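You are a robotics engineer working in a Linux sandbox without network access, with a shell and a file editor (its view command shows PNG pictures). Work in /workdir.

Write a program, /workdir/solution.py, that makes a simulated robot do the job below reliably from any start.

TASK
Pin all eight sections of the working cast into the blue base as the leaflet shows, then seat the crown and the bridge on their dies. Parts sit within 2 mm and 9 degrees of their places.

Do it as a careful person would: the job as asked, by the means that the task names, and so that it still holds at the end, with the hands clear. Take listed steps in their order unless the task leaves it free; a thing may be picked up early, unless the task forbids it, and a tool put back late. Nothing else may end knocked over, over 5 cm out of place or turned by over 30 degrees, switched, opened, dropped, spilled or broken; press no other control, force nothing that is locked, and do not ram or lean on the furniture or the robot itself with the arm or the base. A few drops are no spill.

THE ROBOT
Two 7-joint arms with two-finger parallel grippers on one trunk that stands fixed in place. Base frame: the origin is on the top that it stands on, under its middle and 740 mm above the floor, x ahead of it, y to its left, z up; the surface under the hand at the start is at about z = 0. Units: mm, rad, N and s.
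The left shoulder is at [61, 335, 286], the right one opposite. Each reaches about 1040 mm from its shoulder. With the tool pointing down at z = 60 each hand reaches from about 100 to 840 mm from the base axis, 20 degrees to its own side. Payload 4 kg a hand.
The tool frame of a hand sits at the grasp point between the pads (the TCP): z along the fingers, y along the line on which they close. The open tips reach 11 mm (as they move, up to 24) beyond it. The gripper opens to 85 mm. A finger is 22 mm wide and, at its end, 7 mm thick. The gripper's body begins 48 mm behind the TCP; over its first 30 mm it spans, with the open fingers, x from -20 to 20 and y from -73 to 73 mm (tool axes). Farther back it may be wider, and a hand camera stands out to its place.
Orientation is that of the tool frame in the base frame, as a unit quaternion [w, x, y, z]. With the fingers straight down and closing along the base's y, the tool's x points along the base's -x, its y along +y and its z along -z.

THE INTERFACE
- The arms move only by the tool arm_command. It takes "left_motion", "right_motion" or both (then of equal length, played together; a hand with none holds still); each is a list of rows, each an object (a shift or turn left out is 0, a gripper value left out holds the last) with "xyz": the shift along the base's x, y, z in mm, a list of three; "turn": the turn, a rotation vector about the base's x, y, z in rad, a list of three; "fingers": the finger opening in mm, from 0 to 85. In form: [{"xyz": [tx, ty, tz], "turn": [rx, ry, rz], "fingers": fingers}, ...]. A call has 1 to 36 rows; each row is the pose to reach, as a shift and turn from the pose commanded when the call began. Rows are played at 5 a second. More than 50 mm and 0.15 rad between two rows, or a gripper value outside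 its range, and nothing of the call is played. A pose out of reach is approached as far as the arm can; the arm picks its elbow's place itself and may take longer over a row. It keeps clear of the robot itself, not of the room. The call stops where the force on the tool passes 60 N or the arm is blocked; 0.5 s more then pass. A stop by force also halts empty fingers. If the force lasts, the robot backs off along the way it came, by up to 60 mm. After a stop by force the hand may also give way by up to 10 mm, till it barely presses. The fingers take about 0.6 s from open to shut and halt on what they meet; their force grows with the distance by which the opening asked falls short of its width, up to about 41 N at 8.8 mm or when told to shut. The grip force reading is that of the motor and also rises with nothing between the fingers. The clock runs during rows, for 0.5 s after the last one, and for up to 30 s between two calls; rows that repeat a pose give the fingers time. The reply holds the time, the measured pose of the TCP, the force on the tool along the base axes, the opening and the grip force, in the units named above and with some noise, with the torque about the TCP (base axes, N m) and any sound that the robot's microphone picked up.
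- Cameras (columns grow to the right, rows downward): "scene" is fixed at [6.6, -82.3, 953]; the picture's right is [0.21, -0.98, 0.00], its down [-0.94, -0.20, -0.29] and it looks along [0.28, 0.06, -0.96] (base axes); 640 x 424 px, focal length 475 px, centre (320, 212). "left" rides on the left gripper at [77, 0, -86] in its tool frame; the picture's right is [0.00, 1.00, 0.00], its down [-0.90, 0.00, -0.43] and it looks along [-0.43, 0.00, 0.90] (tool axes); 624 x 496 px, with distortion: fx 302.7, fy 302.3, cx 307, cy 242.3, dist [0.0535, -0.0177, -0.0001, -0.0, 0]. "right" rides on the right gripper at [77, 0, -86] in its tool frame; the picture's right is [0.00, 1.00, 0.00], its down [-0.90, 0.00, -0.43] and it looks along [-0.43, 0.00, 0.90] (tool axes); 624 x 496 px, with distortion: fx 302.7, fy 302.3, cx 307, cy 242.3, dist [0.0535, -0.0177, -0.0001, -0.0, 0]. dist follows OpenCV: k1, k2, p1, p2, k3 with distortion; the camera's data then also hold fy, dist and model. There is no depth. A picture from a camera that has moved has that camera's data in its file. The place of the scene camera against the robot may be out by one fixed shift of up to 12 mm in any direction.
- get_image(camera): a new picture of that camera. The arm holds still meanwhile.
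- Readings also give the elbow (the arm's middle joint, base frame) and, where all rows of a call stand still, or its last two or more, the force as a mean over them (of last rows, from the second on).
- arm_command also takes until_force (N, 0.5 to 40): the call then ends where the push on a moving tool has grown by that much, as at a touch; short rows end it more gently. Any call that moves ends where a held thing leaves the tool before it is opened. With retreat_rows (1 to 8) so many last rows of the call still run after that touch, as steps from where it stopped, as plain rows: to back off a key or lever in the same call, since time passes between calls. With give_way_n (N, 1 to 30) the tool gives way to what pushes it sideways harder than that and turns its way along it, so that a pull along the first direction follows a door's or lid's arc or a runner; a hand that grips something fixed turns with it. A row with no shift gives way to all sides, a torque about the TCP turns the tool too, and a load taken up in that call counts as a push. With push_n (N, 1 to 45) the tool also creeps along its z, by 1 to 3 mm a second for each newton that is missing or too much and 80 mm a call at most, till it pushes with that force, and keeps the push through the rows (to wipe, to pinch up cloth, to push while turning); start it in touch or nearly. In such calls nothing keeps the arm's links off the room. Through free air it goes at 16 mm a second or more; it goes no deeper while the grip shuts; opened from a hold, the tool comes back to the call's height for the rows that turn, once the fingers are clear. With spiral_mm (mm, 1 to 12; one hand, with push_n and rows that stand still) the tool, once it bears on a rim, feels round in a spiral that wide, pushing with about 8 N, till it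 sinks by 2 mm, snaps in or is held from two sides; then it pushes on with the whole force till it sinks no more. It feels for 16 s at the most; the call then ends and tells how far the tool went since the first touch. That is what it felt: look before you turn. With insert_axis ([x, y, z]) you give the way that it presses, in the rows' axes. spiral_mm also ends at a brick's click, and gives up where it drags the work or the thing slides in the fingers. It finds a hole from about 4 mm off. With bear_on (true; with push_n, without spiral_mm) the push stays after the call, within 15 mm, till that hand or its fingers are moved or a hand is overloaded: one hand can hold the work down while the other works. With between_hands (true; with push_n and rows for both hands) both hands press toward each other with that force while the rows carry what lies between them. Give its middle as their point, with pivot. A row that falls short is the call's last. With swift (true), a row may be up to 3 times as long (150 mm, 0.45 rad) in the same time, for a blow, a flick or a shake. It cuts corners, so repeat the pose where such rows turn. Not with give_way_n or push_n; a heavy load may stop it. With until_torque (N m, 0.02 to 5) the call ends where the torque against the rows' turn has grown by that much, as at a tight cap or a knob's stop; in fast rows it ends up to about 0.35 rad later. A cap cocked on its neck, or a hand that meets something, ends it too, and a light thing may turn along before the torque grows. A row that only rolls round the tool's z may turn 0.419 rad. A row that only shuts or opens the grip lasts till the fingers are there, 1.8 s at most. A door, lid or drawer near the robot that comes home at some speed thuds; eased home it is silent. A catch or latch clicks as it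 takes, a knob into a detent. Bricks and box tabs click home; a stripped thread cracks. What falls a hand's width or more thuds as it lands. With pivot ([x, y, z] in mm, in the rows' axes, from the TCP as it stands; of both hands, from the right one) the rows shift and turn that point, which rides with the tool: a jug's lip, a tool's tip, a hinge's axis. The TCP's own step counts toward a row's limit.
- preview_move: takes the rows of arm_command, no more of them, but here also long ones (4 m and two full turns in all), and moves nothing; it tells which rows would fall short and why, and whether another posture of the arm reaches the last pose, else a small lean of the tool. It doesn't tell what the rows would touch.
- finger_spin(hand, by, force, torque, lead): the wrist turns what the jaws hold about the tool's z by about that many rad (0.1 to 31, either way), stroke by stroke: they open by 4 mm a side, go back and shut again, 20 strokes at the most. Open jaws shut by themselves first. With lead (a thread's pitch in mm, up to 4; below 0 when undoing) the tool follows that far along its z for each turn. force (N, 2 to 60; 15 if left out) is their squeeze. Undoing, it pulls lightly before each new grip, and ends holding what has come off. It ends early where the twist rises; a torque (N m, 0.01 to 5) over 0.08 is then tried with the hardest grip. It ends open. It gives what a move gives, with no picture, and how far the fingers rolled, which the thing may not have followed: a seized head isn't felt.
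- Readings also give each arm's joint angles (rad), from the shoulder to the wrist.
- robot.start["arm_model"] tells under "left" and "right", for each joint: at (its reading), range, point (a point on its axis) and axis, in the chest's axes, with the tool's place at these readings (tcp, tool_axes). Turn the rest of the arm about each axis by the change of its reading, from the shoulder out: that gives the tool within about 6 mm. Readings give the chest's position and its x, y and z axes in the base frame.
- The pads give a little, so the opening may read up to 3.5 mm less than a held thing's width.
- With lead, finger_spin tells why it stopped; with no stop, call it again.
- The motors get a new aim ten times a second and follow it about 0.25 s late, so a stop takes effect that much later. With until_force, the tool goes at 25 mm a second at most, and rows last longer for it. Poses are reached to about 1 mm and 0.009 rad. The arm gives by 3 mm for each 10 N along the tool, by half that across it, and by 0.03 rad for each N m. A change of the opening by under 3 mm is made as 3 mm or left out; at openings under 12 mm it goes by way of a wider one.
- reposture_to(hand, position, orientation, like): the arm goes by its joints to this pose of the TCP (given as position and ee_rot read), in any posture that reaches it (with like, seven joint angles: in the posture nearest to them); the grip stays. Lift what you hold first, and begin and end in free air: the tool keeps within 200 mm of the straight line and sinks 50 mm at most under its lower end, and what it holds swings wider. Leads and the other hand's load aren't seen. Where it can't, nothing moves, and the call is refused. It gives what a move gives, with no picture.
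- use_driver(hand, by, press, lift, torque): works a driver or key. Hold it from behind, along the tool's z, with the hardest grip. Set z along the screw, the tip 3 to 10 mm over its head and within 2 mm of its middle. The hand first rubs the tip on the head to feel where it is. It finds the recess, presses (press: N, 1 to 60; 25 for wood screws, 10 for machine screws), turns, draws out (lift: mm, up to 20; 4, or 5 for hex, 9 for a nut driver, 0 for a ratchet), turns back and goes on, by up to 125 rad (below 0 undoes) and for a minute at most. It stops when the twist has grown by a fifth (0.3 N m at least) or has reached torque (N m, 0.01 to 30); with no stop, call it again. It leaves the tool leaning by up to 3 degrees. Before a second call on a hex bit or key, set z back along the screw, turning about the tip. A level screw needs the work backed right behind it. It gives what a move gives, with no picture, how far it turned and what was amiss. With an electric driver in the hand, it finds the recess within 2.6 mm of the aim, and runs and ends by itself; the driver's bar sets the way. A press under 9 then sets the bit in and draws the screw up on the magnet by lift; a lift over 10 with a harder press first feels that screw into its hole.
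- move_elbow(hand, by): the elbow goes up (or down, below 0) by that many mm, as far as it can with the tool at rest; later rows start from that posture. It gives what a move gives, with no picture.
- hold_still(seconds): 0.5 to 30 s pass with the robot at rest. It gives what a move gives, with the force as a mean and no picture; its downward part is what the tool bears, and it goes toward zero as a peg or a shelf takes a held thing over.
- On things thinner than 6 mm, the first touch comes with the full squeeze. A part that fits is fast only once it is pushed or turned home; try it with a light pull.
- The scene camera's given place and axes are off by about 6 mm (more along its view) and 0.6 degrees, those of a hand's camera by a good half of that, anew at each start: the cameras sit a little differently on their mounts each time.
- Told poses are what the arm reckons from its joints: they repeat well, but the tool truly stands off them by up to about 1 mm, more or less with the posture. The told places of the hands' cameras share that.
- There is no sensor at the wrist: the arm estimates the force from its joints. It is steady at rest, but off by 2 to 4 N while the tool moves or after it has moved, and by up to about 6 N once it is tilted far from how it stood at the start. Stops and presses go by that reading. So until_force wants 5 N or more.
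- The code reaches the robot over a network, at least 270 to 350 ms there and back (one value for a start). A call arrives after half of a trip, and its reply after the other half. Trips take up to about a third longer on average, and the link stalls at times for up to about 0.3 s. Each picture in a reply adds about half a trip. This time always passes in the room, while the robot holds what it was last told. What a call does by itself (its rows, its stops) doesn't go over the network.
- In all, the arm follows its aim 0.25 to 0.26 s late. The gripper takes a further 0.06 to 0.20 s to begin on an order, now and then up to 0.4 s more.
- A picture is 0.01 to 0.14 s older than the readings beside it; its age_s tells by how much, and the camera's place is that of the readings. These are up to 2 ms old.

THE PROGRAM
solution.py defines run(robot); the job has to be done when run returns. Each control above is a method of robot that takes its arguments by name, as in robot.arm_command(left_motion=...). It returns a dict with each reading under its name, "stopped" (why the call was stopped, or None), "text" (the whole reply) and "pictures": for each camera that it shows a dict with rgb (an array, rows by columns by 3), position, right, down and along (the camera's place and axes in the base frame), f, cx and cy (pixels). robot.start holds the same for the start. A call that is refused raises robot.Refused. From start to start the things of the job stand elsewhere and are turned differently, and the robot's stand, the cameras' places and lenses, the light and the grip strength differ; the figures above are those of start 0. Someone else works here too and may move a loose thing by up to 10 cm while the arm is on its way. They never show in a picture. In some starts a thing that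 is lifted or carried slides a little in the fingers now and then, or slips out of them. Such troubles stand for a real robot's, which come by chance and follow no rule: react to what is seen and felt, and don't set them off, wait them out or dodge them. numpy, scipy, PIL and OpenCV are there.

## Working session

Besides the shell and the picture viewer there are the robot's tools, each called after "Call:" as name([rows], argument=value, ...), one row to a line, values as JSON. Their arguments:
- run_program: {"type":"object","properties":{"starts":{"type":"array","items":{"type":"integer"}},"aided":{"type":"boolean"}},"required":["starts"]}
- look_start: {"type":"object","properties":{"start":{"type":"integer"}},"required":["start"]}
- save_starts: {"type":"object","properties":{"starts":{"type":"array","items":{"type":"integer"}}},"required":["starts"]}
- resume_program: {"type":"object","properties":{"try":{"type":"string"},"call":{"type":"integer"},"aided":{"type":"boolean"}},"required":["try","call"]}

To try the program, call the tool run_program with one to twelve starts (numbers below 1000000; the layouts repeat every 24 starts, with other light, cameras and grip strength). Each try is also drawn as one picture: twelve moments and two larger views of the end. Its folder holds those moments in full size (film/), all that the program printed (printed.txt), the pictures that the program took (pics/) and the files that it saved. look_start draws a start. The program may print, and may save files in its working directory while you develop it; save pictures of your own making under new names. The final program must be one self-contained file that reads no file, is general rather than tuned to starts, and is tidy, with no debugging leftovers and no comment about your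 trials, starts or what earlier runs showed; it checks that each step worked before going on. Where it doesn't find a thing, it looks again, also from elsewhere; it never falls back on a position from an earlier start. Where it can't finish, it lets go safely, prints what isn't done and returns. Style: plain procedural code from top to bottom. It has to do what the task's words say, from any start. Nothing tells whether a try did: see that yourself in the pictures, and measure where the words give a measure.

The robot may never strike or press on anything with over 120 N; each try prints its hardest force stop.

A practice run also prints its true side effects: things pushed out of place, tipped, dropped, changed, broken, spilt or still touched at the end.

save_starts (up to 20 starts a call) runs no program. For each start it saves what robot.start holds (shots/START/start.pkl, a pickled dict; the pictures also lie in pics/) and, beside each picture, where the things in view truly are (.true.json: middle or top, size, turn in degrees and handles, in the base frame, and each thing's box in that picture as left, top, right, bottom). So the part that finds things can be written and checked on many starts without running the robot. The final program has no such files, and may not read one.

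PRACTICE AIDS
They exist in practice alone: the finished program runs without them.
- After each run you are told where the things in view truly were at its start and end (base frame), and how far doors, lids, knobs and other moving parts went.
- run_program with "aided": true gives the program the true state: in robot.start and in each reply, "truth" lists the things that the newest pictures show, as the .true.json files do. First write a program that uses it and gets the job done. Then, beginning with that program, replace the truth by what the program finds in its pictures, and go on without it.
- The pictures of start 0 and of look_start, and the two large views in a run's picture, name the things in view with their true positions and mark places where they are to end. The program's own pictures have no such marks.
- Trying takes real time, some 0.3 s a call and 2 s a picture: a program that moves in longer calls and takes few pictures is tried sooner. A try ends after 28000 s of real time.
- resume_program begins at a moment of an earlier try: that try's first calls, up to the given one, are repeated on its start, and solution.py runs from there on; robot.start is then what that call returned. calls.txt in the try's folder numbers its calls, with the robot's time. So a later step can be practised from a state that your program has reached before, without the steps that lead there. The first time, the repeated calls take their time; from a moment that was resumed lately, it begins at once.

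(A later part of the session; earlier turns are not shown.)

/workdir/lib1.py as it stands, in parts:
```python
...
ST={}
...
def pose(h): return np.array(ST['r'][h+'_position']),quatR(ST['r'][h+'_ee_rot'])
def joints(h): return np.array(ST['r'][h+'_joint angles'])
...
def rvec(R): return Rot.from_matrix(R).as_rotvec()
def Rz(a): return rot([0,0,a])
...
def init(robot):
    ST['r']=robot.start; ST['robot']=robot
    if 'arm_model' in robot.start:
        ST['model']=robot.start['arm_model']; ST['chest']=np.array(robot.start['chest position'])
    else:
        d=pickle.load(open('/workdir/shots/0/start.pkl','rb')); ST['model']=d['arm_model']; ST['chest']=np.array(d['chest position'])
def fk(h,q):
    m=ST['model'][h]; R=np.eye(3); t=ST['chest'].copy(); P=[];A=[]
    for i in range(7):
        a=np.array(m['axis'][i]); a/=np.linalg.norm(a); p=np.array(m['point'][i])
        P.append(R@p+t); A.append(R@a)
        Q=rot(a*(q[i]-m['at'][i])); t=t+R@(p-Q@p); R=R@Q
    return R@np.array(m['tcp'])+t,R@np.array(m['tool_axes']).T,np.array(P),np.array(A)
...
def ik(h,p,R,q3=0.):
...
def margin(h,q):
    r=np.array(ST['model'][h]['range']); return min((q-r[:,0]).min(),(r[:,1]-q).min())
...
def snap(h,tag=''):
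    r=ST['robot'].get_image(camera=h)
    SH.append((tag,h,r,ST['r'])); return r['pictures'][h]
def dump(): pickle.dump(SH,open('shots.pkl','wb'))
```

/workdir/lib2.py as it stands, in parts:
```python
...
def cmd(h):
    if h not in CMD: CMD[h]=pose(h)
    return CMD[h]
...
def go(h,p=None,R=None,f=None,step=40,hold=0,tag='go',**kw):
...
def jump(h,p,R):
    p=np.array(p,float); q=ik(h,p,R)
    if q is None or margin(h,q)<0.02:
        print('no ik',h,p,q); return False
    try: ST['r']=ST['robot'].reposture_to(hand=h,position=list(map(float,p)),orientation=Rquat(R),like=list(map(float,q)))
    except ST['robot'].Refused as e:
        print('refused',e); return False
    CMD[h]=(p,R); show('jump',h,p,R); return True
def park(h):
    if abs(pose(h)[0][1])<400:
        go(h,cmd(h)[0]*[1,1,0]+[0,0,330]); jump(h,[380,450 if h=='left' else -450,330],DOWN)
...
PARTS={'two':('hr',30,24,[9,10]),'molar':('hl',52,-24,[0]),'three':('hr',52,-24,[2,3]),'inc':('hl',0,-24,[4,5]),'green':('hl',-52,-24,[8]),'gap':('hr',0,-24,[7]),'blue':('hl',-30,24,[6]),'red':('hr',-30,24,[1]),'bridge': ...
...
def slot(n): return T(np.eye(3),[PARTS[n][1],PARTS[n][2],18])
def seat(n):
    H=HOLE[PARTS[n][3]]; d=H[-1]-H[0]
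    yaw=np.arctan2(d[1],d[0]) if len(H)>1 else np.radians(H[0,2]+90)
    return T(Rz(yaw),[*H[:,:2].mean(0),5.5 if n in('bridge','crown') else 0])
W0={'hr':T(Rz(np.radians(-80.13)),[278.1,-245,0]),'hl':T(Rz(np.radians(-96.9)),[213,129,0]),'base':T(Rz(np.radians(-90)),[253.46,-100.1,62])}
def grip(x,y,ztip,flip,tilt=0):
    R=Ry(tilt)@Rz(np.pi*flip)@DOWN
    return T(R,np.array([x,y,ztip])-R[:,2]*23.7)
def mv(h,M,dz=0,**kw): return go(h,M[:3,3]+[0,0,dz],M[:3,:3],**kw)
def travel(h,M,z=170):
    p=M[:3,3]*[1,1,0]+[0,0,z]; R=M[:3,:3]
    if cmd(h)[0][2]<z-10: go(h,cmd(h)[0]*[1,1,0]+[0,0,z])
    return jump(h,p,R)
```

View /workdir/v/a.png

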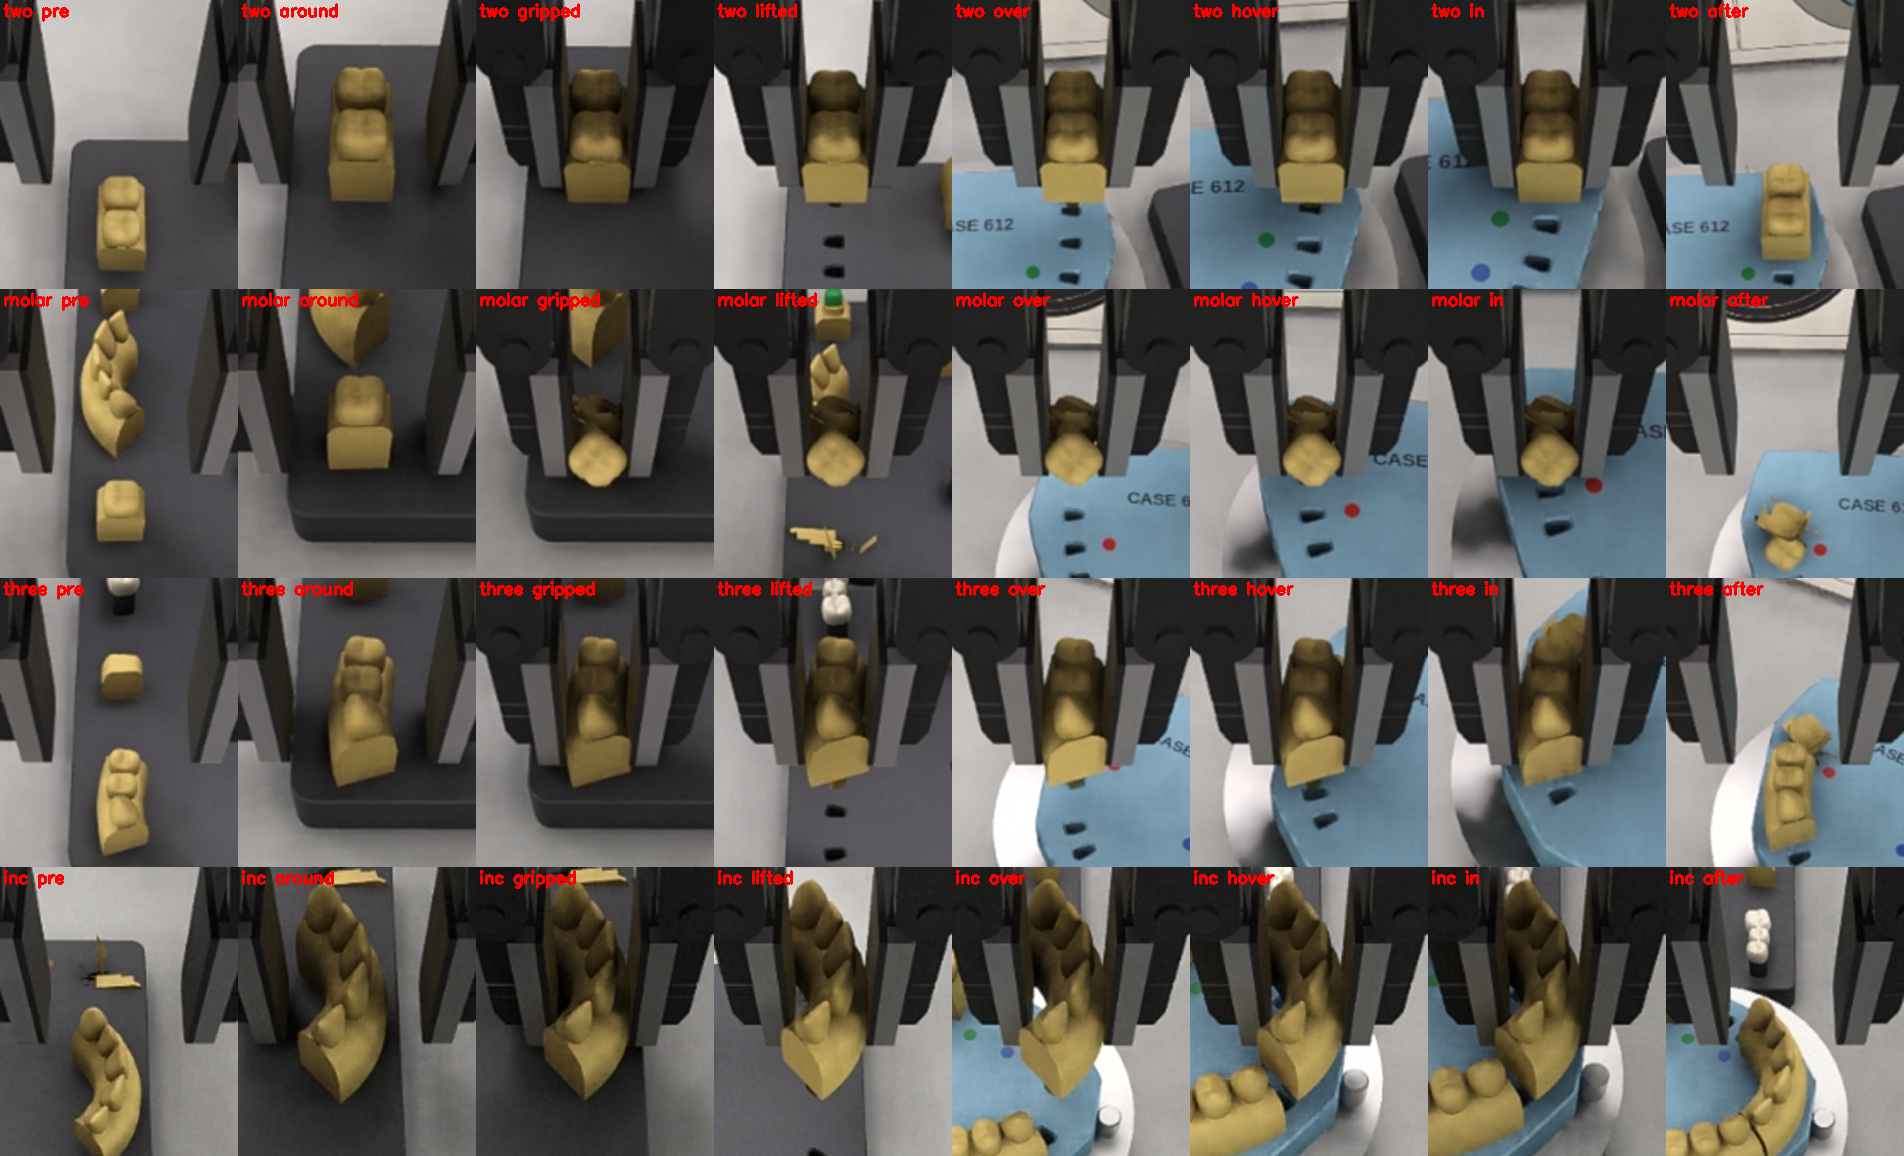

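View /workdir/v/b.png

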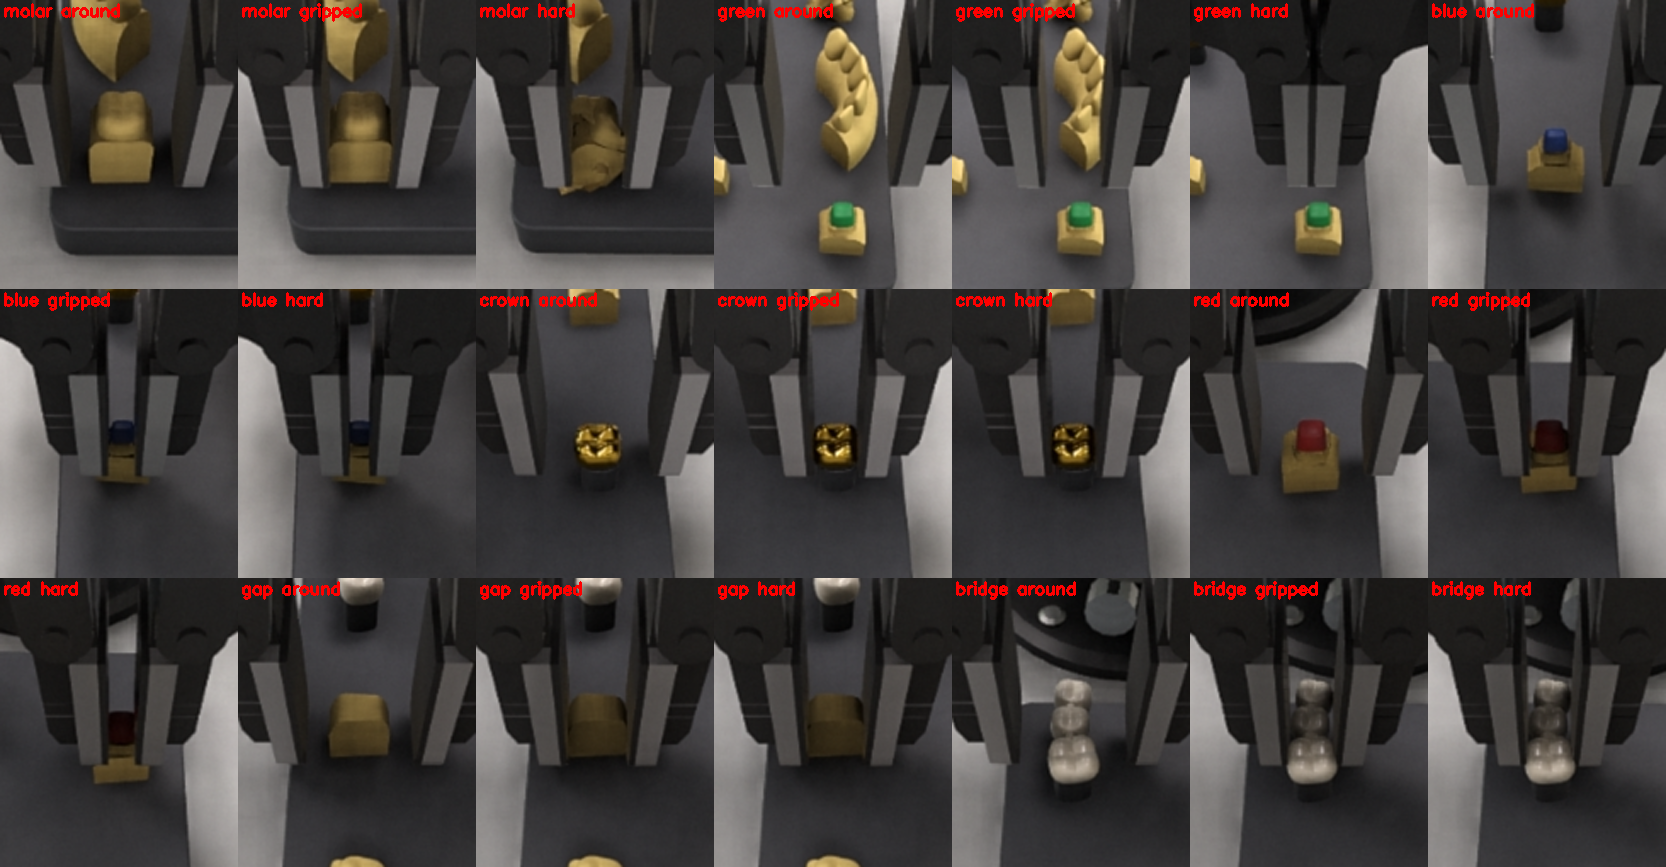

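```bash
cd /workdir && grep -v '^ ' runs/008_start0/printed.txt | cut -c1-150 | sed -n 18,90p
```

```text
press l [ 249.4 -100.6   85.8] err [0.2 0.  1. ] [-3  0  3]  t 56.3 F [0.8, 0.4, 3.6] gap 0.0 30.9 
press l [ 249.4 -100.6   85.8] err [0.2 0.  2. ] [-3  0  3]  t 57.7 F [0.6, 0.9, 5.6] gap 0.0 31.6 
press l [ 249.4 -100.6   85.8] err [0.2 0.  3. ] [-3  0  3]  t 59.1 F [0.4, 1.6, 7.7] gap 0.0 31.2 
press l [ 249.4 -100.6   85.8] err [0. 0. 1.] [-3  0  3]  t 60.7 F [0.1, 2.2, 9.7] gap 0.0 30.9 
press l [ 249.4 -100.6   85.8] err [0. 0. 2.] [-3  0  3]  t 62.2 F [-0.1, 2.8, 11.6] gap 0.0 31.0 
go l [248.5 -99.7 123.3] err [ 0.   0.4 -2.4] [-3  0  3]  t 63.5 F [1.5, 0.0, -0.8] gap 0.0 31.0 
===== two
0 0.13288257414679538 0.14458188094023752
1 0.9275403394223947 0.13830069320655786
go l [248.1 -99.2 167.3] err [-0.4  0.9 -2.7] [-3  0  3]  t 64.7 F [0.5, 0.7, -0.6] gap 0.0 30.9 
jump l [ 307.2 -270.8  169.5] err [ 0.3 -0.4 -0.5] [-2  1  2]  t 68.0 F [1.2, 0.6, 0.7] gap 0.0 31.3 
go l [ 307.1 -270.3   88.4] err [ 0.2  0.1 -0.3] [-4  1  2]  t 69.8 F [2.2, 0.0, 0.6] gap 34.0 0.1 
go l [ 307.1 -270.5   43.8] err [ 0.2 -0.1  0.1] [-4  1  2]  t 72.1 F [1.5, -0.4, 1.4] gap 34.0 0.1 
shut l [ 307.2 -270.6   44.3] err [ 0.3 -0.2  0.6] [-4  1  2]  t 74.0 F [1.4, -0.5, 1.8] gap 14.7 41.0 
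pull l [ 306.9 -270.2   45.6] err [ 0.   0.2 -0.1] [-4  1  2]  t 76.0 F [1.4, -0.3, 0.7] gap 14.7 40.4 
pull l [ 307.2 -270.5   48.5] err [ 0.3 -0.1 -0.2] [-4  1  2]  t 77.7 F [0.5, -0.2, -0.7] gap 14.7 41.5 
go l [ 307.  -269.8  104. ] err [0.1 0.6 0.3] [0 3 2]  t 79.3 F [0.8, -0.1, -0.6] gap 14.7 40.3 
go l [ 306.5 -270.1  169.9] err [-0.4  0.3 -0.1] [1 2 2]  t 81.1 F [0.3, 0.2, -0.7] gap 14.7 41.0 
jump l [ 268.9 -131.3  170.1] err [-0.1  0.2  0.1] [-4  2  0]  t 96.4 F [0.2, -0.3, 0.7] gap 14.5 41.1 
go l [ 268.9 -131.4  124.5] err [-0.1  0.1 -0.2] [-4  2  0]  t 97.7 F [1.0, -0.7, 0.8] gap 14.5 40.2 
go l [ 269.  -131.1  101. ] err [-0.   0.4 -0.7] [-4  2  0]  t 99.9 F [0.4, 0.2, 0.6] gap 14.5 41.1 
insert l [ 269.9 -131.4   88. ] err [0.9 0.1 2.3] [-2  2  0]  t 102.9 F [2.0, 2.7, 5.7] gap 14.5 41.1 
push l [ 269.8 -131.6   87.9] err [ 0.8 -0.1  2.2] [2 0 0]  t 105.5 F [0.9, 5.5, 14.6] gap 14.5 40.5 
open l [ 269.8 -131.4   87.7] err [ 0.   0.2 -0.2] [-2  2  0]  t 107.8 F [0.7, 1.3, 1.2] gap 25.6 0.0 
go l [ 267.7 -131.1  127.6] err [-1.3  0.4 -7.1] [-2  0  0]  t 109.5 F [0.8, 0.0, 0.1] gap 25.6 0.0 
===== molar
0 0.1373858067207312 0.12620309034816607
1 0.1373827836169914 0.14856549998955657
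go l [ 268.2 -131.   170.1] err [0.5 0.1 0.1] [-2  0  0]  t 111.3 F [0.5, -0.6, -0.8] gap 25.6 0.1 
jump l [182.9  79.8 169.9] err [-0.  -0.5 -0.1] [-3  0  0]  t 116.5 F [1.5, -0.8, 0.9] gap 25.6 0.1 
go l [182.8  80.6  88.4] err [-0.1  0.3 -0.3] [-1  1 -1]  t 118.4 F [1.6, 0.3, 0.6] gap 33.6 0.0 
go l [182.9  80.8  43.8] err [-0.   0.5  0.1] [-1  1 -1]  t 120.6 F [0.3, 0.8, 1.3] gap 33.6 0.1 
shut l [182.8  80.7  44. ] err [-0.1  0.4  0.3] [-3  0 -1]  t 122.6 F [-0.1, 0.7, 1.4] gap 12.8 41.2 ['heard: crash']
pull l [183.1  80.6  45.7] err [0.2 0.3 0. ] [-3  0 -1]  t 124.8 F [0.6, 0.6, 0.0] gap 12.8 40.7 
pull l [182.9  80.4  48.7] err [-0.   0.1  0. ] [-3  0 -1]  t 126.3 F [-0.1, 0.5, -0.9] gap 12.8 41.1 
go l [182.9  80.2 103.8] err [-0.  -0.1  0.1] [-3  0 -1]  t 128.0 F [1.5, -0.1, -0.7] gap 12.8 40.5 
go l [182.4  80.3 170.4] err [-0.5  0.   0.4] [-3  0  0]  t 129.9 F [0.9, -0.1, -0.4] gap 12.8 40.8 
jump l [262.5 -69.2 169.9] err [-0.6 -0.1 -0.1] [ 0  2 -1]  t 134.9 F [0.9, 0.6, -0.5] gap 12.8 40.9 
go l [262.8 -68.8 124.3] err [-0.3  0.3 -0.4] [0 2 1]  t 136.1 F [0.2, -0.8, 1.0] gap 12.8 40.5 
go l [263.1 -68.9 101.3] err [-0.   0.2 -0.4] [0 2 1]  t 138.3 F [-0.1, -0.2, 0.9] gap 12.8 41.0 
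insert l [263.3 -68.8  87.9] err [0.2 0.3 2.2] [0 2 1]  t 141.3 F [0.2, 0.4, 4.7] gap 12.8 40.9 
push l [263.4 -69.1  87.9] err [ 0.3 -0.   2.2] [0 0 1]  t 144.1 F [-1.2, 2.9, 14.8] gap 12.8 40.9 
open l [263.4 -68.8  87.8] err [ 0.   0.3 -0.1] [0 2 1]  t 146.4 F [1.1, -0.2, 0.3] gap 25.6 0.1 
go l [263.4 -69.3 128.3] err [ 0.3 -0.2 -6.4] [-2  2  1]  t 148.1 F [1.4, 0.4, -0.8] gap 25.6 0.0 
===== three
0 0.05332271275996803 0.04630556836190088
1 0.6996302517993538 0.15701714439806713
go l [262.9 -68.9 170.2] err [-0.5  0.4  0.2] [-2  2  1]  t 149.9 F [0.8, 0.0, -1.0] gap 25.6 0.0 
jump l [ 262.5 -300.1  170. ] err [0.1 0.4 0. ] [1 2 1]  t 156.1 F [2.6, 1.9, 0.1] gap 25.6 0.0 
go l [ 262.7 -300.4   89. ] err [0.3 0.1 0.3] [1 2 1]  t 158.1 F [1.6, -0.1, -0.3] gap 33.6 0.2 
go l [ 262.6 -300.6   43.5] err [ 0.2 -0.1 -0.2] [1 2 1]  t 160.4 F [-0.3, -1.3, 0.1] gap 33.6 0.0 
shut l [ 262.6 -300.7   44. ] err [ 0.2 -0.2  0.3] [1 2 1]  t 162.4 F [-0.4, -1.0, 0.7] gap 16.0 41.1 
pull l [ 262.4 -300.3   45.9] err [0.  0.2 0.2] [1 2 1]  t 164.4 F [-0.5, -1.3, -0.7] gap 16.0 40.6 
pull l [ 262.5 -300.3   48.8] err [0.1 0.2 0.1] [1 2 1]  t 165.9 F [0.1, -0.9, -0.7] gap 16.0 40.7 
go l [ 262.7 -300.3  103.6] err [ 0.3  0.2 -0.1] [3 3 1]  t 167.6 F [-0.6, 0.0, -0.6] gap 16.0 40.9 
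go l [ 262.6 -299.9  170.4] err [0.2 0.6 0.4] [1 2 1]  t 169.4 F [1.3, -0.7, -0.9] gap 16.0 41.0 
jump l [233.7 -75.9 169.9] err [-0.2 -0.  -0.1] [ 1 -4  5]  t 174.4 F [1.4, -0.4, 0.5] gap 16.0 40.5 
go l [234.  -76.  124.2] err [ 0.1 -0.1 -0.5] [-1 -2  6]  t 175.6 F [1.1, 0.6, 0.6] gap 16.0 40.6 
go l [233.3 -75.6 101.8] err [-0.6  0.3  0.1] [-1 -2  6]  t 177.9 F [-0.5, 0.3, 0.4] gap 16.0 40.7 
insert l [233.9 -76.3  88.1] err [ 0.  -0.4  2.4] [ 1 -2  6]  t 180.9 F [0.1, 0.2, 6.3] gap 16.0 40.5 
push l [234.  -76.4  87.7] err [ 0.1 -0.5  2. ] [-1 -2  6]  t 183.6 F [-0.5, 0.9, 14.3] gap 15.5 40.8 
open l [234.  -76.3  87.6] err [ 0.   0.1 -0.1] [ 1 -2  6]  t 185.8 F [0.3, -0.7, 1.5] gap 25.6 0.2 
go l [233.9 -75.3 128.8] err [ 0.   0.6 -5.9] [-1 -2  6]  t 187.4 F [0.7, -0.2, -1.5] gap 25.6 0.0 
===== inc
go l [233.6 -75.1 330.3] err [-0.3  0.2  0.3] [-1 -2  6]  t 190.2 F [0.4, 0.0, -0.1] gap 25.6 0.0 
jump l [379.9 449.8 329.9] err [-0.1 -0.2 -0.1] [0 2 0]  t 203.5 F [2.2, -1.4, -0.2] gap 25.6 0.0 
0 0.17502560308705029 0.15051692124968635
1 0.055498131774375015 0.054981210524688656
jump r [182.7 133.  169.7] err [-0.5  0.4 -0.3] [ 0 -3  2]  t 212.9 F [-1.2, 0.0, -2.3] gap 85.3 0.0 
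go r [183.2 132.3  88.9] err [-0.  -0.3  0.2] [-4 -1  0]  t 215.3 F [-0.6, 1.4, -1.8] gap 33.6 0.0 
go r [183.2 132.9  43.4] err [-0.   0.3 -0.3] [-4 -1  0]  t 217.5 F [-0.7, -0.5, -1.2] gap 33.6 0.1 
shut r [183.5 133.1  43.8] err [0.3 0.5 0.1] [-1 -1  2]  t 219.8 F [0.5, 0.1, -1.2] gap 18.9 41.0 
pull r [183.3 132.8  45.6] err [ 0.1  0.2 -0.1] [-4 -1  2]  t 221.9 F [-0.4, 0.3, -1.7] gap 18.9 40.6 
```

```bash
cd /workdir && cat > e6.py <<'EOF'
def plan(n,x,y,zt,tilt=0):
    best=None
    for h in('left','right'):
      for flip in(0,1):
        G=grip(x,y,zt,flip,tilt); A=W0[PARTS[n][0]]@slot(n)@G; B=W0['base']@seat(n)@G
        qs=[ik(h,M[:3,3]+[0,0,dz],M[:3,:3]) for M in(A,B) for dz in(0,90)]
        m=min(-9 if q is None else margin(h,q) for q in qs); sc=min(m,.15)-0.01*(A[0,0]+B[0,0])+0.03*(h==ST.get('last'))
        if best is None or sc>best[0]: best=(sc,h,A,B)
    ST['last']=best[1]
    return best[1:]
def run(robot):
    init(robot)
    park('left'); park('right')
    for n,x,y,zt,w,low in(('two',0,0,2,14.7,-2),('molar',0,0,2,14.7,-2),('three',0,-1,2,16,-2),('inc',0,-5.5,2,18.9,-2),('blue',6,0,2,14.7,-2),('green',-4.5,0,2,14.7,-2),('gap',0,0,2,14.7,-2),('red',0,0,2,14.7,-2),('bridge',0,0,11.5,12,-3),('crown',0,0,11.5,11.5,-3)):
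        print('=====',n)
        h,A,B=plan(n,x,y,zt)
        park('left' if h=='right' else 'right')
        travel(h,A,150); mv(h,A,45,f=26,hold=2); snap(h,n+' pre')
        mv(h,A,step=15,hold=1,tag='at')
        go(h,f=w+2,tag='near'); go(h,f=w-3.2,tag='shut'); snap(h,n+' gripped')
        mv(h,A,16,step=8,hold=1); snap(h,n+' out')
        travel(h,B,150); mv(h,B,35); snap(h,n+' over')
        mv(h,B,14,step=10,hold=1); snap(h,n+' hover')
        mv(h,B,low,until_force=6,step=2,tag='insert'); print('   HEIGHT',n,pose(h)[0][2]-B[2,3]); snap(h,n+' in')
        go(h,f=w+6,tag='open'); snap(h,n+' open'); mv(h,B,45,step=15); snap(h,n+' after')
        dump()
EOF
cat lib1.py lib2.py e6.py > solution.py
```

```text
(no output)
```

Call:
run_program(starts=[0], aided=true)

```text
start 0: the program crashed; ended at 60 s after 19 calls; force stops 6, the hardest at 69 N; side effects: dies leaflet is still touched; picture: runs/010_start0/film.png
truly, at the start (base frame, mm): green-tipped die middle [195.0, 184.0, 23.0], turned -97.0 degrees; incisor section middle [186.0, 132.0, 26.0], turned -97.0 degrees; single molar section middle [183.0, 80.0, 24.0], turned -97.0 degrees; blue-tipped die middle [240.0, 156.0, 23.0], turned -97.0 degrees; zirconia bridge middle [246.0, -199.0, 32.0], turned -80.0 degrees; toothless section middle [254.0, -249.0, 20.0], turned -80.0 degrees; three-tooth section middle [263.0, -300.0, 26.0], turned -80.0 degrees; red-tipped die middle [296.0, -211.0, 23.0], turned -80.0 degrees; two-molar section middle [306.0, -270.0, 24.0], turned -80.0 degrees; leaflet middle [489.0, -43.0, 133.0], turned -87.0 degrees; die holder middle [278.0, -245.0, 17.0], turned -80.0 degrees; die holder middle [213.0, 129.0, 17.0], turned -97.0 degrees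; die hardener bottle middle [562.0, -440.0, 55.0], turned -96.0 degrees
truly, at the end (base frame, mm): green-tipped die middle [195.0, 184.0, 23.0], turned -97.0 degrees; incisor section middle [186.0, 132.0, 26.0], turned -97.0 degrees; single molar section middle [183.0, 80.0, 24.0], turned -97.0 degrees; blue-tipped die middle [240.0, 156.0, 23.0], turned -97.0 degrees; metal crown middle [233.0, 97.0, 32.0], turned -97.0 degrees; zirconia bridge middle [183.0, -144.0, 32.0], turned -137.0 degrees; toothless section middle [146.0, -179.0, 20.0], turned -137.0 degrees; three-tooth section middle [107.0, -214.0, 26.0], turned -138.0 degrees; red-tipped die middle [200.0, -194.0, 23.0], turned -137.0 degrees; two-molar section middle [157.0, -234.0, 24.0], turned -137.0 degrees; leaflet middle [350.0, -195.0, 147.0], turned -141.0 degrees; die holder middle [162.0, -196.0, 17.0], turned -137.0 degrees; die hardener bottle middle [562.0, -440.0, 55.0], turned -96.0 degrees; dowel pins box middle [542.0, -570.0, 25.0], turned -87.0 degrees; die holder middle [213.0, 129.0, 17.0], turned -97.0 degrees
ce on the tool passed its limit at 65 N (the readings are from after the stop); the commanded pose is now the measured one t 48.2 F [0.9, -0.3, 7.6] gap 46.0 15.6 ['stops so far: 4, the hardest at 69 N', 'stopped in row 8 (left hand): the force on the tool passed its limit at 65 N (the readings are from after the stop); the commanded pose is now the measured one']
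jump l [ 361.8 -213.4  249.9] err [ 92.8 -81.9  99.9] [ -227  -113 -3045] stopped (left hand): the force on the tool passed its limit at 61 N (the readings are from after the stop); the commanded pose is now the measured one t 56.0 F [-0.4, 0.9, 7.3] gap 51.7 26.5 ['stops so far: 5, the hardest at 69 N', 'stopped (left hand): the force on the tool passed its limit at 61 N (the readings are from after the stop); the commanded pose is now the measured one']
go l [ 364.2 -216.8  250.5] err [ 95.2 -85.3 127.8] [ -200   -89 -3027]  t 57.1 F [6.7, -8.5, 41.7] gap 48.3 31.1 ['stops so far: 5, the hardest at 69 N']
go l [ 359.5 -212.9  252.4] err [ 90.5 -81.4 150.7] [ -208  -115 -2988] stopped in row 4 (left hand): the force on the tool passed its limit at 68 N (the readings are from after the stop); the commanded pose is now the measured one t 59.1 F [0.8, -0.7, 3.9] gap 45.6 9.4 ['stops so far: 6, the hardest at 69 N', 'stopped in row 4 (left hand): the force on the tool passed its limit at 68 N (the readings are from after the stop); the commanded pose is now the measured one']
Traceback (most recent call last):
  File "solution.py", line 152, in run
    mv(h,B,low,until_force=6,step=2,tag='insert'); print('   HEIGHT',n,pose(h)[0][2]-B[2,3]); snap(h,n+' in')
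    ~~^^^^^^^^^^^^^^^^^^^^^^^^^^^^^^^^^^^^^^^^^^^
  File "solution.py", line 124, in mv
    def mv(h,M,dz=0,**kw): return go(h,M[:3,3]+[0,0,dz],M[:3,:3],**kw)
                                  ~~^^^^^^^^^^^^^^^^^^^^^^^^^^^^^^^^^^
  File "solution.py", line 94, in go
    ST['r']=r=ST['robot'].arm_command(**{h+'_motion':rows},**kw)
              ~~~~~~~~~~~~~~~~~~~~~~~^^^^^^^^^^^^^^^^^^^^^^^^^^^
Refused: the rows must be a list of 1 to 36 entries
```

```bash
cd /workdir && cut -c1-220 runs/010_start0/printed.txt | head -16; cat runs/010_start0/calls.txt | cut -c1-200 | head -22
```

```text
go l [447.3 106.6 330. ] err [0.1 0.1 0. ] [0 0 0]  t 0.9 F [0.2, -0.3, -1.8] gap 85.3 0.0 
jump l [380.5 449.5 330.2] err [ 0.5 -0.5  0.2] [ 0  0 -2]  t 17.1 F [1.5, -1.3, -0.3] gap 85.3 0.0 
go r [ 374.1 -267.7  329.6] err [-0.2  0.2 -0.4] [-2  0  0]  t 18.1 F [-0.7, -0.1, -0.8] gap 85.3 0.0 
jump r [ 380.4 -450.2  330. ] err [ 0.4 -0.2  0. ] [-4  2  4]  t 33.8 F [-1.7, 0.9, -0.1] gap 85.3 0.0 
===== two
jump l [ 403.  -217.2  220. ] err [96.1 53.2 70. ] [ -8 -69 106] stopped (left hand): the force on the tool passed its limit at 64 N (the readings are from after the stop); the commanded pose is now the measured one t 38
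go l [ 404.8 -218.2  232.6] err [ 97.9  52.2 143.9] [-55 -25  42] stopped in row 3 (left hand): the force on the tool passed its limit at 69 N (the readings are from after the stop); the commanded pose is now the measure
at l [ 407.7 -220.8  239.4] err [100.8  49.6 195.7] [-67 -24   1] stopped in row 5 (left hand): the force on the tool passed its limit at 67 N (the readings are from after the stop); the commanded pose is now the measure
near l [ 408.8 -220.3  240.9] err [1.1 0.5 1.5] [-73 -22   6]  t 44.1 F [3.0, 2.9, 10.2] gap 42.4 31.3 ['stops so far: 3, the hardest at 69 N']
shut l [ 408.8 -220.3  240.9] err [1.1 0.5 1.5] [-73 -22   6]  t 45.2 F [3.0, 2.8, 10.2] gap 42.4 31.7 ['stops so far: 3, the hardest at 69 N']
go l [ 411.1 -228.5  237.3] err [104.2  41.9 177.6] [-93 -58  -4] stopped in row 8 (left hand): the force on the tool passed its limit at 65 N (the readings are from after the stop); the commanded pose is now the measure
jump l [ 361.8 -213.4  249.9] err [ 92.8 -81.9  99.9] [ -227  -113 -3045] stopped (left hand): the force on the tool passed its limit at 61 N (the readings are from after the stop); the commanded pose is now the measured
go l [ 364.2 -216.8  250.5] err [ 95.2 -85.3 127.8] [ -200   -89 -3027]  t 57.1 F [6.7, -8.5, 41.7] gap 48.3 31.1 ['stops so far: 5, the hardest at 69 N']
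go l [ 359.5 -212.9  252.4] err [ 90.5 -81.4 150.7] [ -208  -115 -2988] stopped in row 4 (left hand): the force on the tool passed its limit at 68 N (the readings are from after the stop); the commanded pose is now the m
Traceback (most recent call last):
1 0.9 s arm_command
2 17.1 s reposture_to
3 18.1 s arm_command
4 33.8 s reposture_to
5 38.2 s reposture_to
6 40.6 s arm_command
7 41.0 s get_image
8 43.0 s arm_command
9 44.1 s arm_command
10 45.2 s arm_command
11 45.6 s get_image
12 48.2 s arm_command
13 48.7 s get_image
14 56.0 s reposture_to
15 57.1 s arm_command
16 57.5 s get_image
17 59.1 s arm_command
18 59.5 s get_image
```

View /workdir/runs/010_start0/film.png

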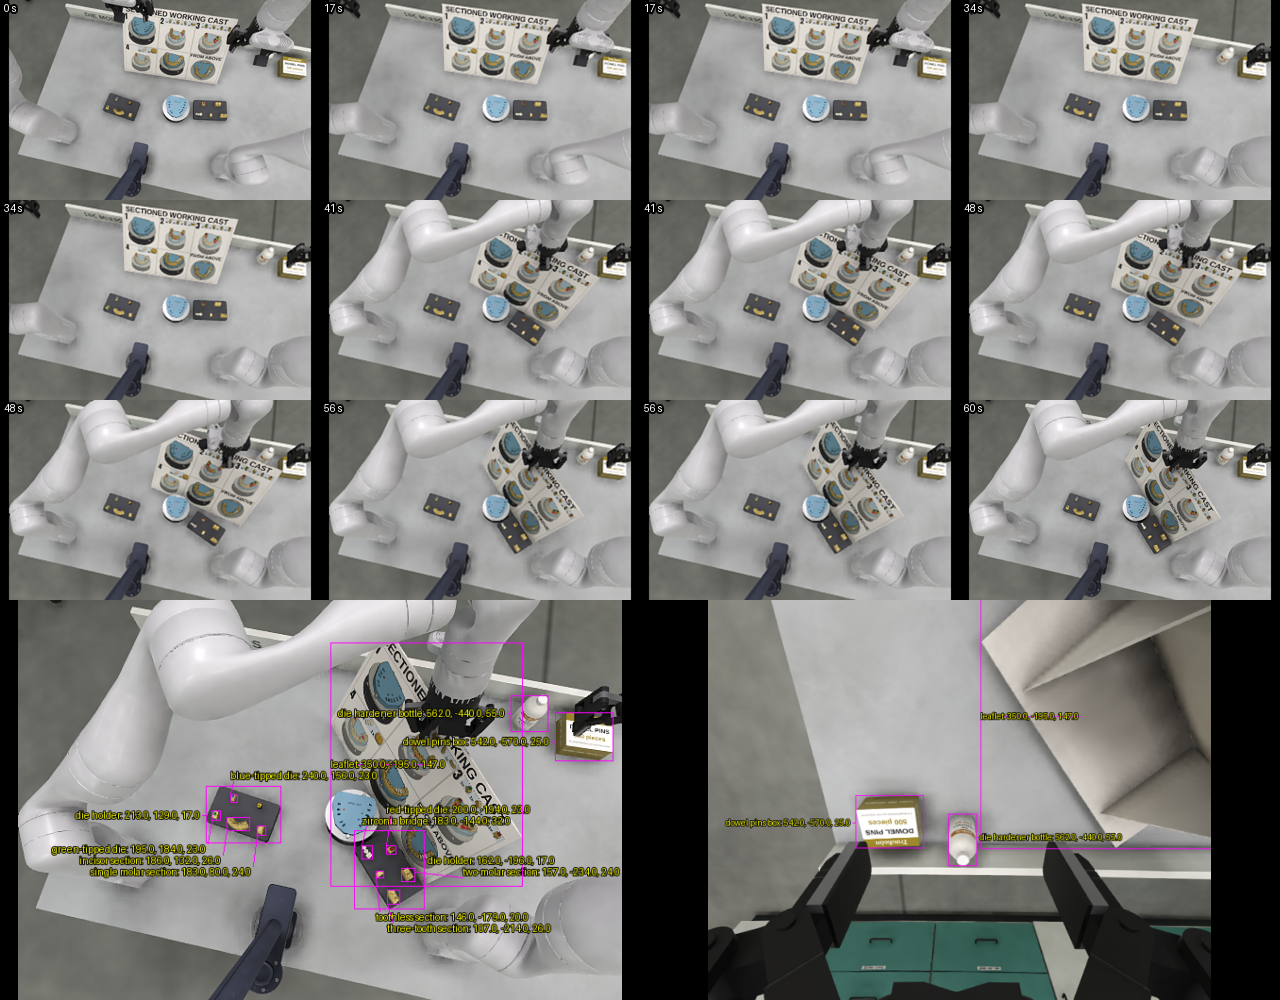

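```bash
cd /workdir && python -c "
import pickle,numpy as np
np.set_printoptions(precision=3,suppress=True,linewidth=170)
d=pickle.load(open('shots/0/start.pkl','rb'))
for h in('left','right'):
    print(h); 
    for k,v in d['arm_model'][h].items(): print(k,v)
"
cat >> lib2.py <<'EOF'
def travel(h,M,z=150):
    p=M[:3,3]*[1,1,0]+[0,0,z]; R=M[:3,:3]
    if cmd(h)[0][2]<z-10: go(h,cmd(h)[0]*[1,1,0]+[0,0,z])
    if np.linalg.norm((cmd(h)[0]-p)[:2])>270:
        go(h,cmd(h)[0]*[1,1,0]+[0,0,340]); jump(h,p*[1,1,0]+[0,0,340],R); go(h,p,R); return
    p0,R0=cmd(h); q=ik(h,p,R); q0=joints(h); a=rvec(R@R0.T)[2]
    A=fk(h,q0)[3]; want=(q[6]-q0[6])*A[6][2]+(q[0]-q0[0])*A[0][2]
    a+=2*np.pi*np.round((want-a)/(2*np.pi))
    n=int(np.ceil(abs(a)/2.5))
    for k in range(1,n+1): go(h,p0+(p-p0)*k/n,Rz(a*k/n)@R0 if k<n else R,tag='cart')
    print('   q',joints(h).round(2),q.round(2))
_show=show
def show(tag,h,p,R):
    _show(tag,h,p,R)
    if 'passed its limit' in (ST['r']['stopped'] or ''): dump(); raise SystemExit('force stop')
EOF
cat lib1.py lib2.py e6.py > solution.py
```

```text
left
at [0.2152, 0.36914, -0.45466, 1.38841, 0.16144, 1.4207, 2.47435]
range [[-3.05433, 3.05433], [-2.19911, 2.19911], [-3.05433, 3.05433], [0.03491, 2.53073], [-3.05433, 3.05433], [-2.04204, 2.04204], [-3.05433, 3.05433]]
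point [[60.0, 330.0, -128.3], [61.1, 335.3, 0.0], [136.7, 325.3, 196.2], [207.1, 304.0, 393.5], [365.2, 171.5, 363.3], [447.4, 106.5, 347.4], [447.3, 106.4, 180.0]]
axis [[0.0, 0.0, -1.0], [0.2135, 0.9769, 0.0], [0.3526, -0.077, 0.9326], [0.5919, 0.7902, -0.1585], [0.7767, -0.6118, -0.1497], [0.6189, 0.7855, 0.0004], [0.0002, 0.0004, -1.0]]
slides [False, False, False, False, False, False, False]
tcp [447.3, 106.5, 37.9]
tool_axes [[-1.0, 0.0, -0.0002], [0.0, 1.0, 0.0004], [0.0002, 0.0004, -1.0]]
right
at [2.06246, -0.50597, 1.26885, 1.68791, 0.48119, 1.61007, 2.32705]
range [[-3.05433, 3.05433], [-2.19911, 2.19911], [-3.05433, 3.05433], [0.03491, 2.53073], [-3.05433, 3.05433], [-2.04204, 2.04204], [-3.05433, 3.05433]]
point [[60.0, -330.0, -128.3], [64.7, -327.5, 0.0], [118.5, -414.3, 184.1], [162.5, -500.4, 371.0], [301.5, -345.4, 382.5], [374.2, -268.5, 386.9], [374.2, -268.1, 219.4]]
axis [[0.0, 0.0, 1.0], [-0.8815, -0.4722, 0.0], [-0.2288, 0.4272, -0.8747], [-0.6564, 0.5958, 0.4627], [-0.6872, -0.7253, -0.041], [-0.7259, 0.6878, 0.0004], [-0.0009, -0.0015, 1.0]]
slides [False, False, False, False, False, False, False]
tcp [374.3, -267.9, 77.4]
tool_axes [[-1.0, 0.0021, -0.0009], [0.0021, 1.0, 0.0015], [0.0009, 0.0015, -1.0]]
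```

Call:
run_program(starts=[0], aided=true)

```text
start 0: the program ran to its end; ended at 403 s after 236 calls; force stops 0; side effects: none; picture: runs/011_start0/film.png
truly, at the start (base frame, mm): green-tipped die middle [195.0, 184.0, 23.0], turned -97.0 degrees; incisor section middle [186.0, 132.0, 26.0], turned -97.0 degrees; single molar section middle [183.0, 80.0, 24.0], turned -97.0 degrees; blue-tipped die middle [240.0, 156.0, 23.0], turned -97.0 degrees; zirconia bridge middle [246.0, -199.0, 32.0], turned -80.0 degrees; toothless section middle [254.0, -249.0, 20.0], turned -80.0 degrees; three-tooth section middle [263.0, -300.0, 26.0], turned -80.0 degrees; red-tipped die middle [296.0, -211.0, 23.0], turned -80.0 degrees; two-molar section middle [306.0, -270.0, 24.0], turned -80.0 degrees; leaflet middle [489.0, -43.0, 133.0], turned -87.0 degrees; die holder middle [278.0, -245.0, 17.0], turned -80.0 degrees; die holder middle [213.0, 129.0, 17.0], turned -97.0 degrees; die hardener bottle middle [562.0, -440.0, 55.0], turned -96.0 degrees
truly, at the end (base frame, mm): green-tipped die middle [258.0, -160.0, 10.0], turned 63.0 degrees; incisor section middle [221.0, -104.0, 70.0], turned -83.0 degrees; single molar section middle [263.0, -69.0, 68.0], turned -177.0 degrees; blue-tipped die middle [234.0, -124.0, 67.0], turned -28.0 degrees; metal crown middle [251.0, -70.0, 82.0], turned -170.0 degrees; zirconia bridge middle [246.0, -121.0, 78.0], turned -21.0 degrees; toothless section middle [247.0, -132.0, 70.0], turned -22.0 degrees; three-tooth section middle [234.0, -77.0, 70.0], turned -150.0 degrees; red-tipped die middle [251.0, -70.0, 67.0], turned -170.0 degrees; two-molar section middle [269.0, -132.0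, 68.0], turned -3.0 degrees; die holder middle [278.0, -245.0, 17.0], turned -80.0 degrees; leaflet middle [489.0, -43.0, 133.0], turned -87.0 degrees; die holder middle [212.0, 128.0, 17.0], turned -97.0 degrees; die hardener bottle middle [562.0, -440.0, 55.0], turned -96.0 degrees; dowel pins box middle [542.0, -570.0, 25.0], turned -87.0 degrees
0 17.8 
insert l [ 243.  -127.2  105.8] err [ 0.2 -0.1  6.1] [-2 -2 -3] stopped in row 9 (left hand): the force on the tool changed by as much as was asked; the commanded pose now lies on the row's line, as far along as the tool got t 370.5 F [-0.3, -0.7, 2.0] gap 12.0 17.6 ["stopped in row 9 (left hand): the force on the tool changed by as much as was asked; the commanded pose now lies on the row's line, as far along as the tool got"]
   HEIGHT bridge 3.0999999999999943
open l [ 243.1 -127.   105.8] err [0.1 0.2 0. ] [-2 -2 -3]  t 372.4 F [-0.1, -0.2, 1.2] gap 18.1 0.1 
go l [ 242.8 -126.5  147.6] err [ 0.   0.6 -0.1] [-2 -2 -3]  t 374.3 F [1.1, -0.7, -0.8] gap 18.1 0.1 
===== crown
cart l [232.9  96.7 149.7] err [-0.3  0.4 -0.3] [-3  3 -4]  t 378.1 F [0.6, -0.6, 1.6] gap 18.1 0.1 
   q [ 0.82  0.21 -0.12  2.22  0.03  0.71  0.74] [0.93 0.21 0.   2.23 0.   0.71 0.76]
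go l [233.3  97.2  98.2] err [0.1 0.9 0. ] [-1  4  0]  t 379.8 F [0.6, 0.1, 1.2] gap 26.0 0.1 
at l [232.3  97.4  52.7] err [-0.9  1.1 -0.5] [-1  4  0]  t 382.0 F [0.5, 1.2, 0.2] gap 26.0 0.2 
near l [232.5  97.1  52.9] err [-0.7  0.8 -0.3] [-1  4  0]  t 383.3 F [0.4, 1.3, 0.1] gap 13.2 0.1 
shut l [232.4  97.1  52.9] err [-0.8  0.8 -0.3] [-1  4  0]  t 384.5 F [0.5, 1.3, 0.2] gap 11.5 18.1 
go l [232.6  96.6  69. ] err [-0.6  0.3 -0.2] [-1  4  0]  t 386.5 F [1.6, -0.2, -1.7] gap 11.5 17.9 
go l [232.8  97.5 150.1] err [-0.4  1.2  0.1] [-1  4  0]  t 388.7 F [0.6, -0.1, -0.8] gap 11.5 18.6 
cart l [251.8 -70.  150. ] err [0.4 0.1 0. ] [2 0 2]  t 391.5 F [0.3, 1.5, 1.3] gap 11.5 19.0 
   q [ 0.86  0.53 -0.38  1.74  0.24  0.92  1.62] [1.12 0.49 0.   1.76 0.   0.89 1.84]
go l [250.6 -69.9 137.4] err [-0.8  0.2 -0.3] [2 0 6]  t 392.6 F [0.1, 0.3, 1.8] gap 11.5 19.0 
go l [250.8 -69.9 116.4] err [-0.6  0.2 -0.3] [2 0 4]  t 394.8 F [0.7, 0.3, 1.4] gap 11.5 18.4 
insert l [251.7 -70.1 103.1] err [0.3 0.  3.4] [2 0 4] stopped in row 9 (left hand): the force on the tool changed by as much as was asked; the commanded pose now lies on the row's line, as far along as the tool got t 398.3 F [0.6, -0.2, 1.6] gap 11.5 18.6 ["stopped in row 9 (left hand): the force on the tool changed by as much as was asked; the commanded pose now lies on the row's line, as far along as the tool got"]
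   HEIGHT crown 0.3999999999999915
open l [251.7 -70.1 103. ] err [ 0.   0.  -0.1] [2 0 4]  t 400.2 F [0.4, -0.1, 0.8] gap 18.1 0.2 
go l [251.  -69.5 147.8] err [-0.4  0.6  0.1] [0 0 4]  t 402.3 F [0.5, 0.4, -0.8] gap 17.6 0.2
```

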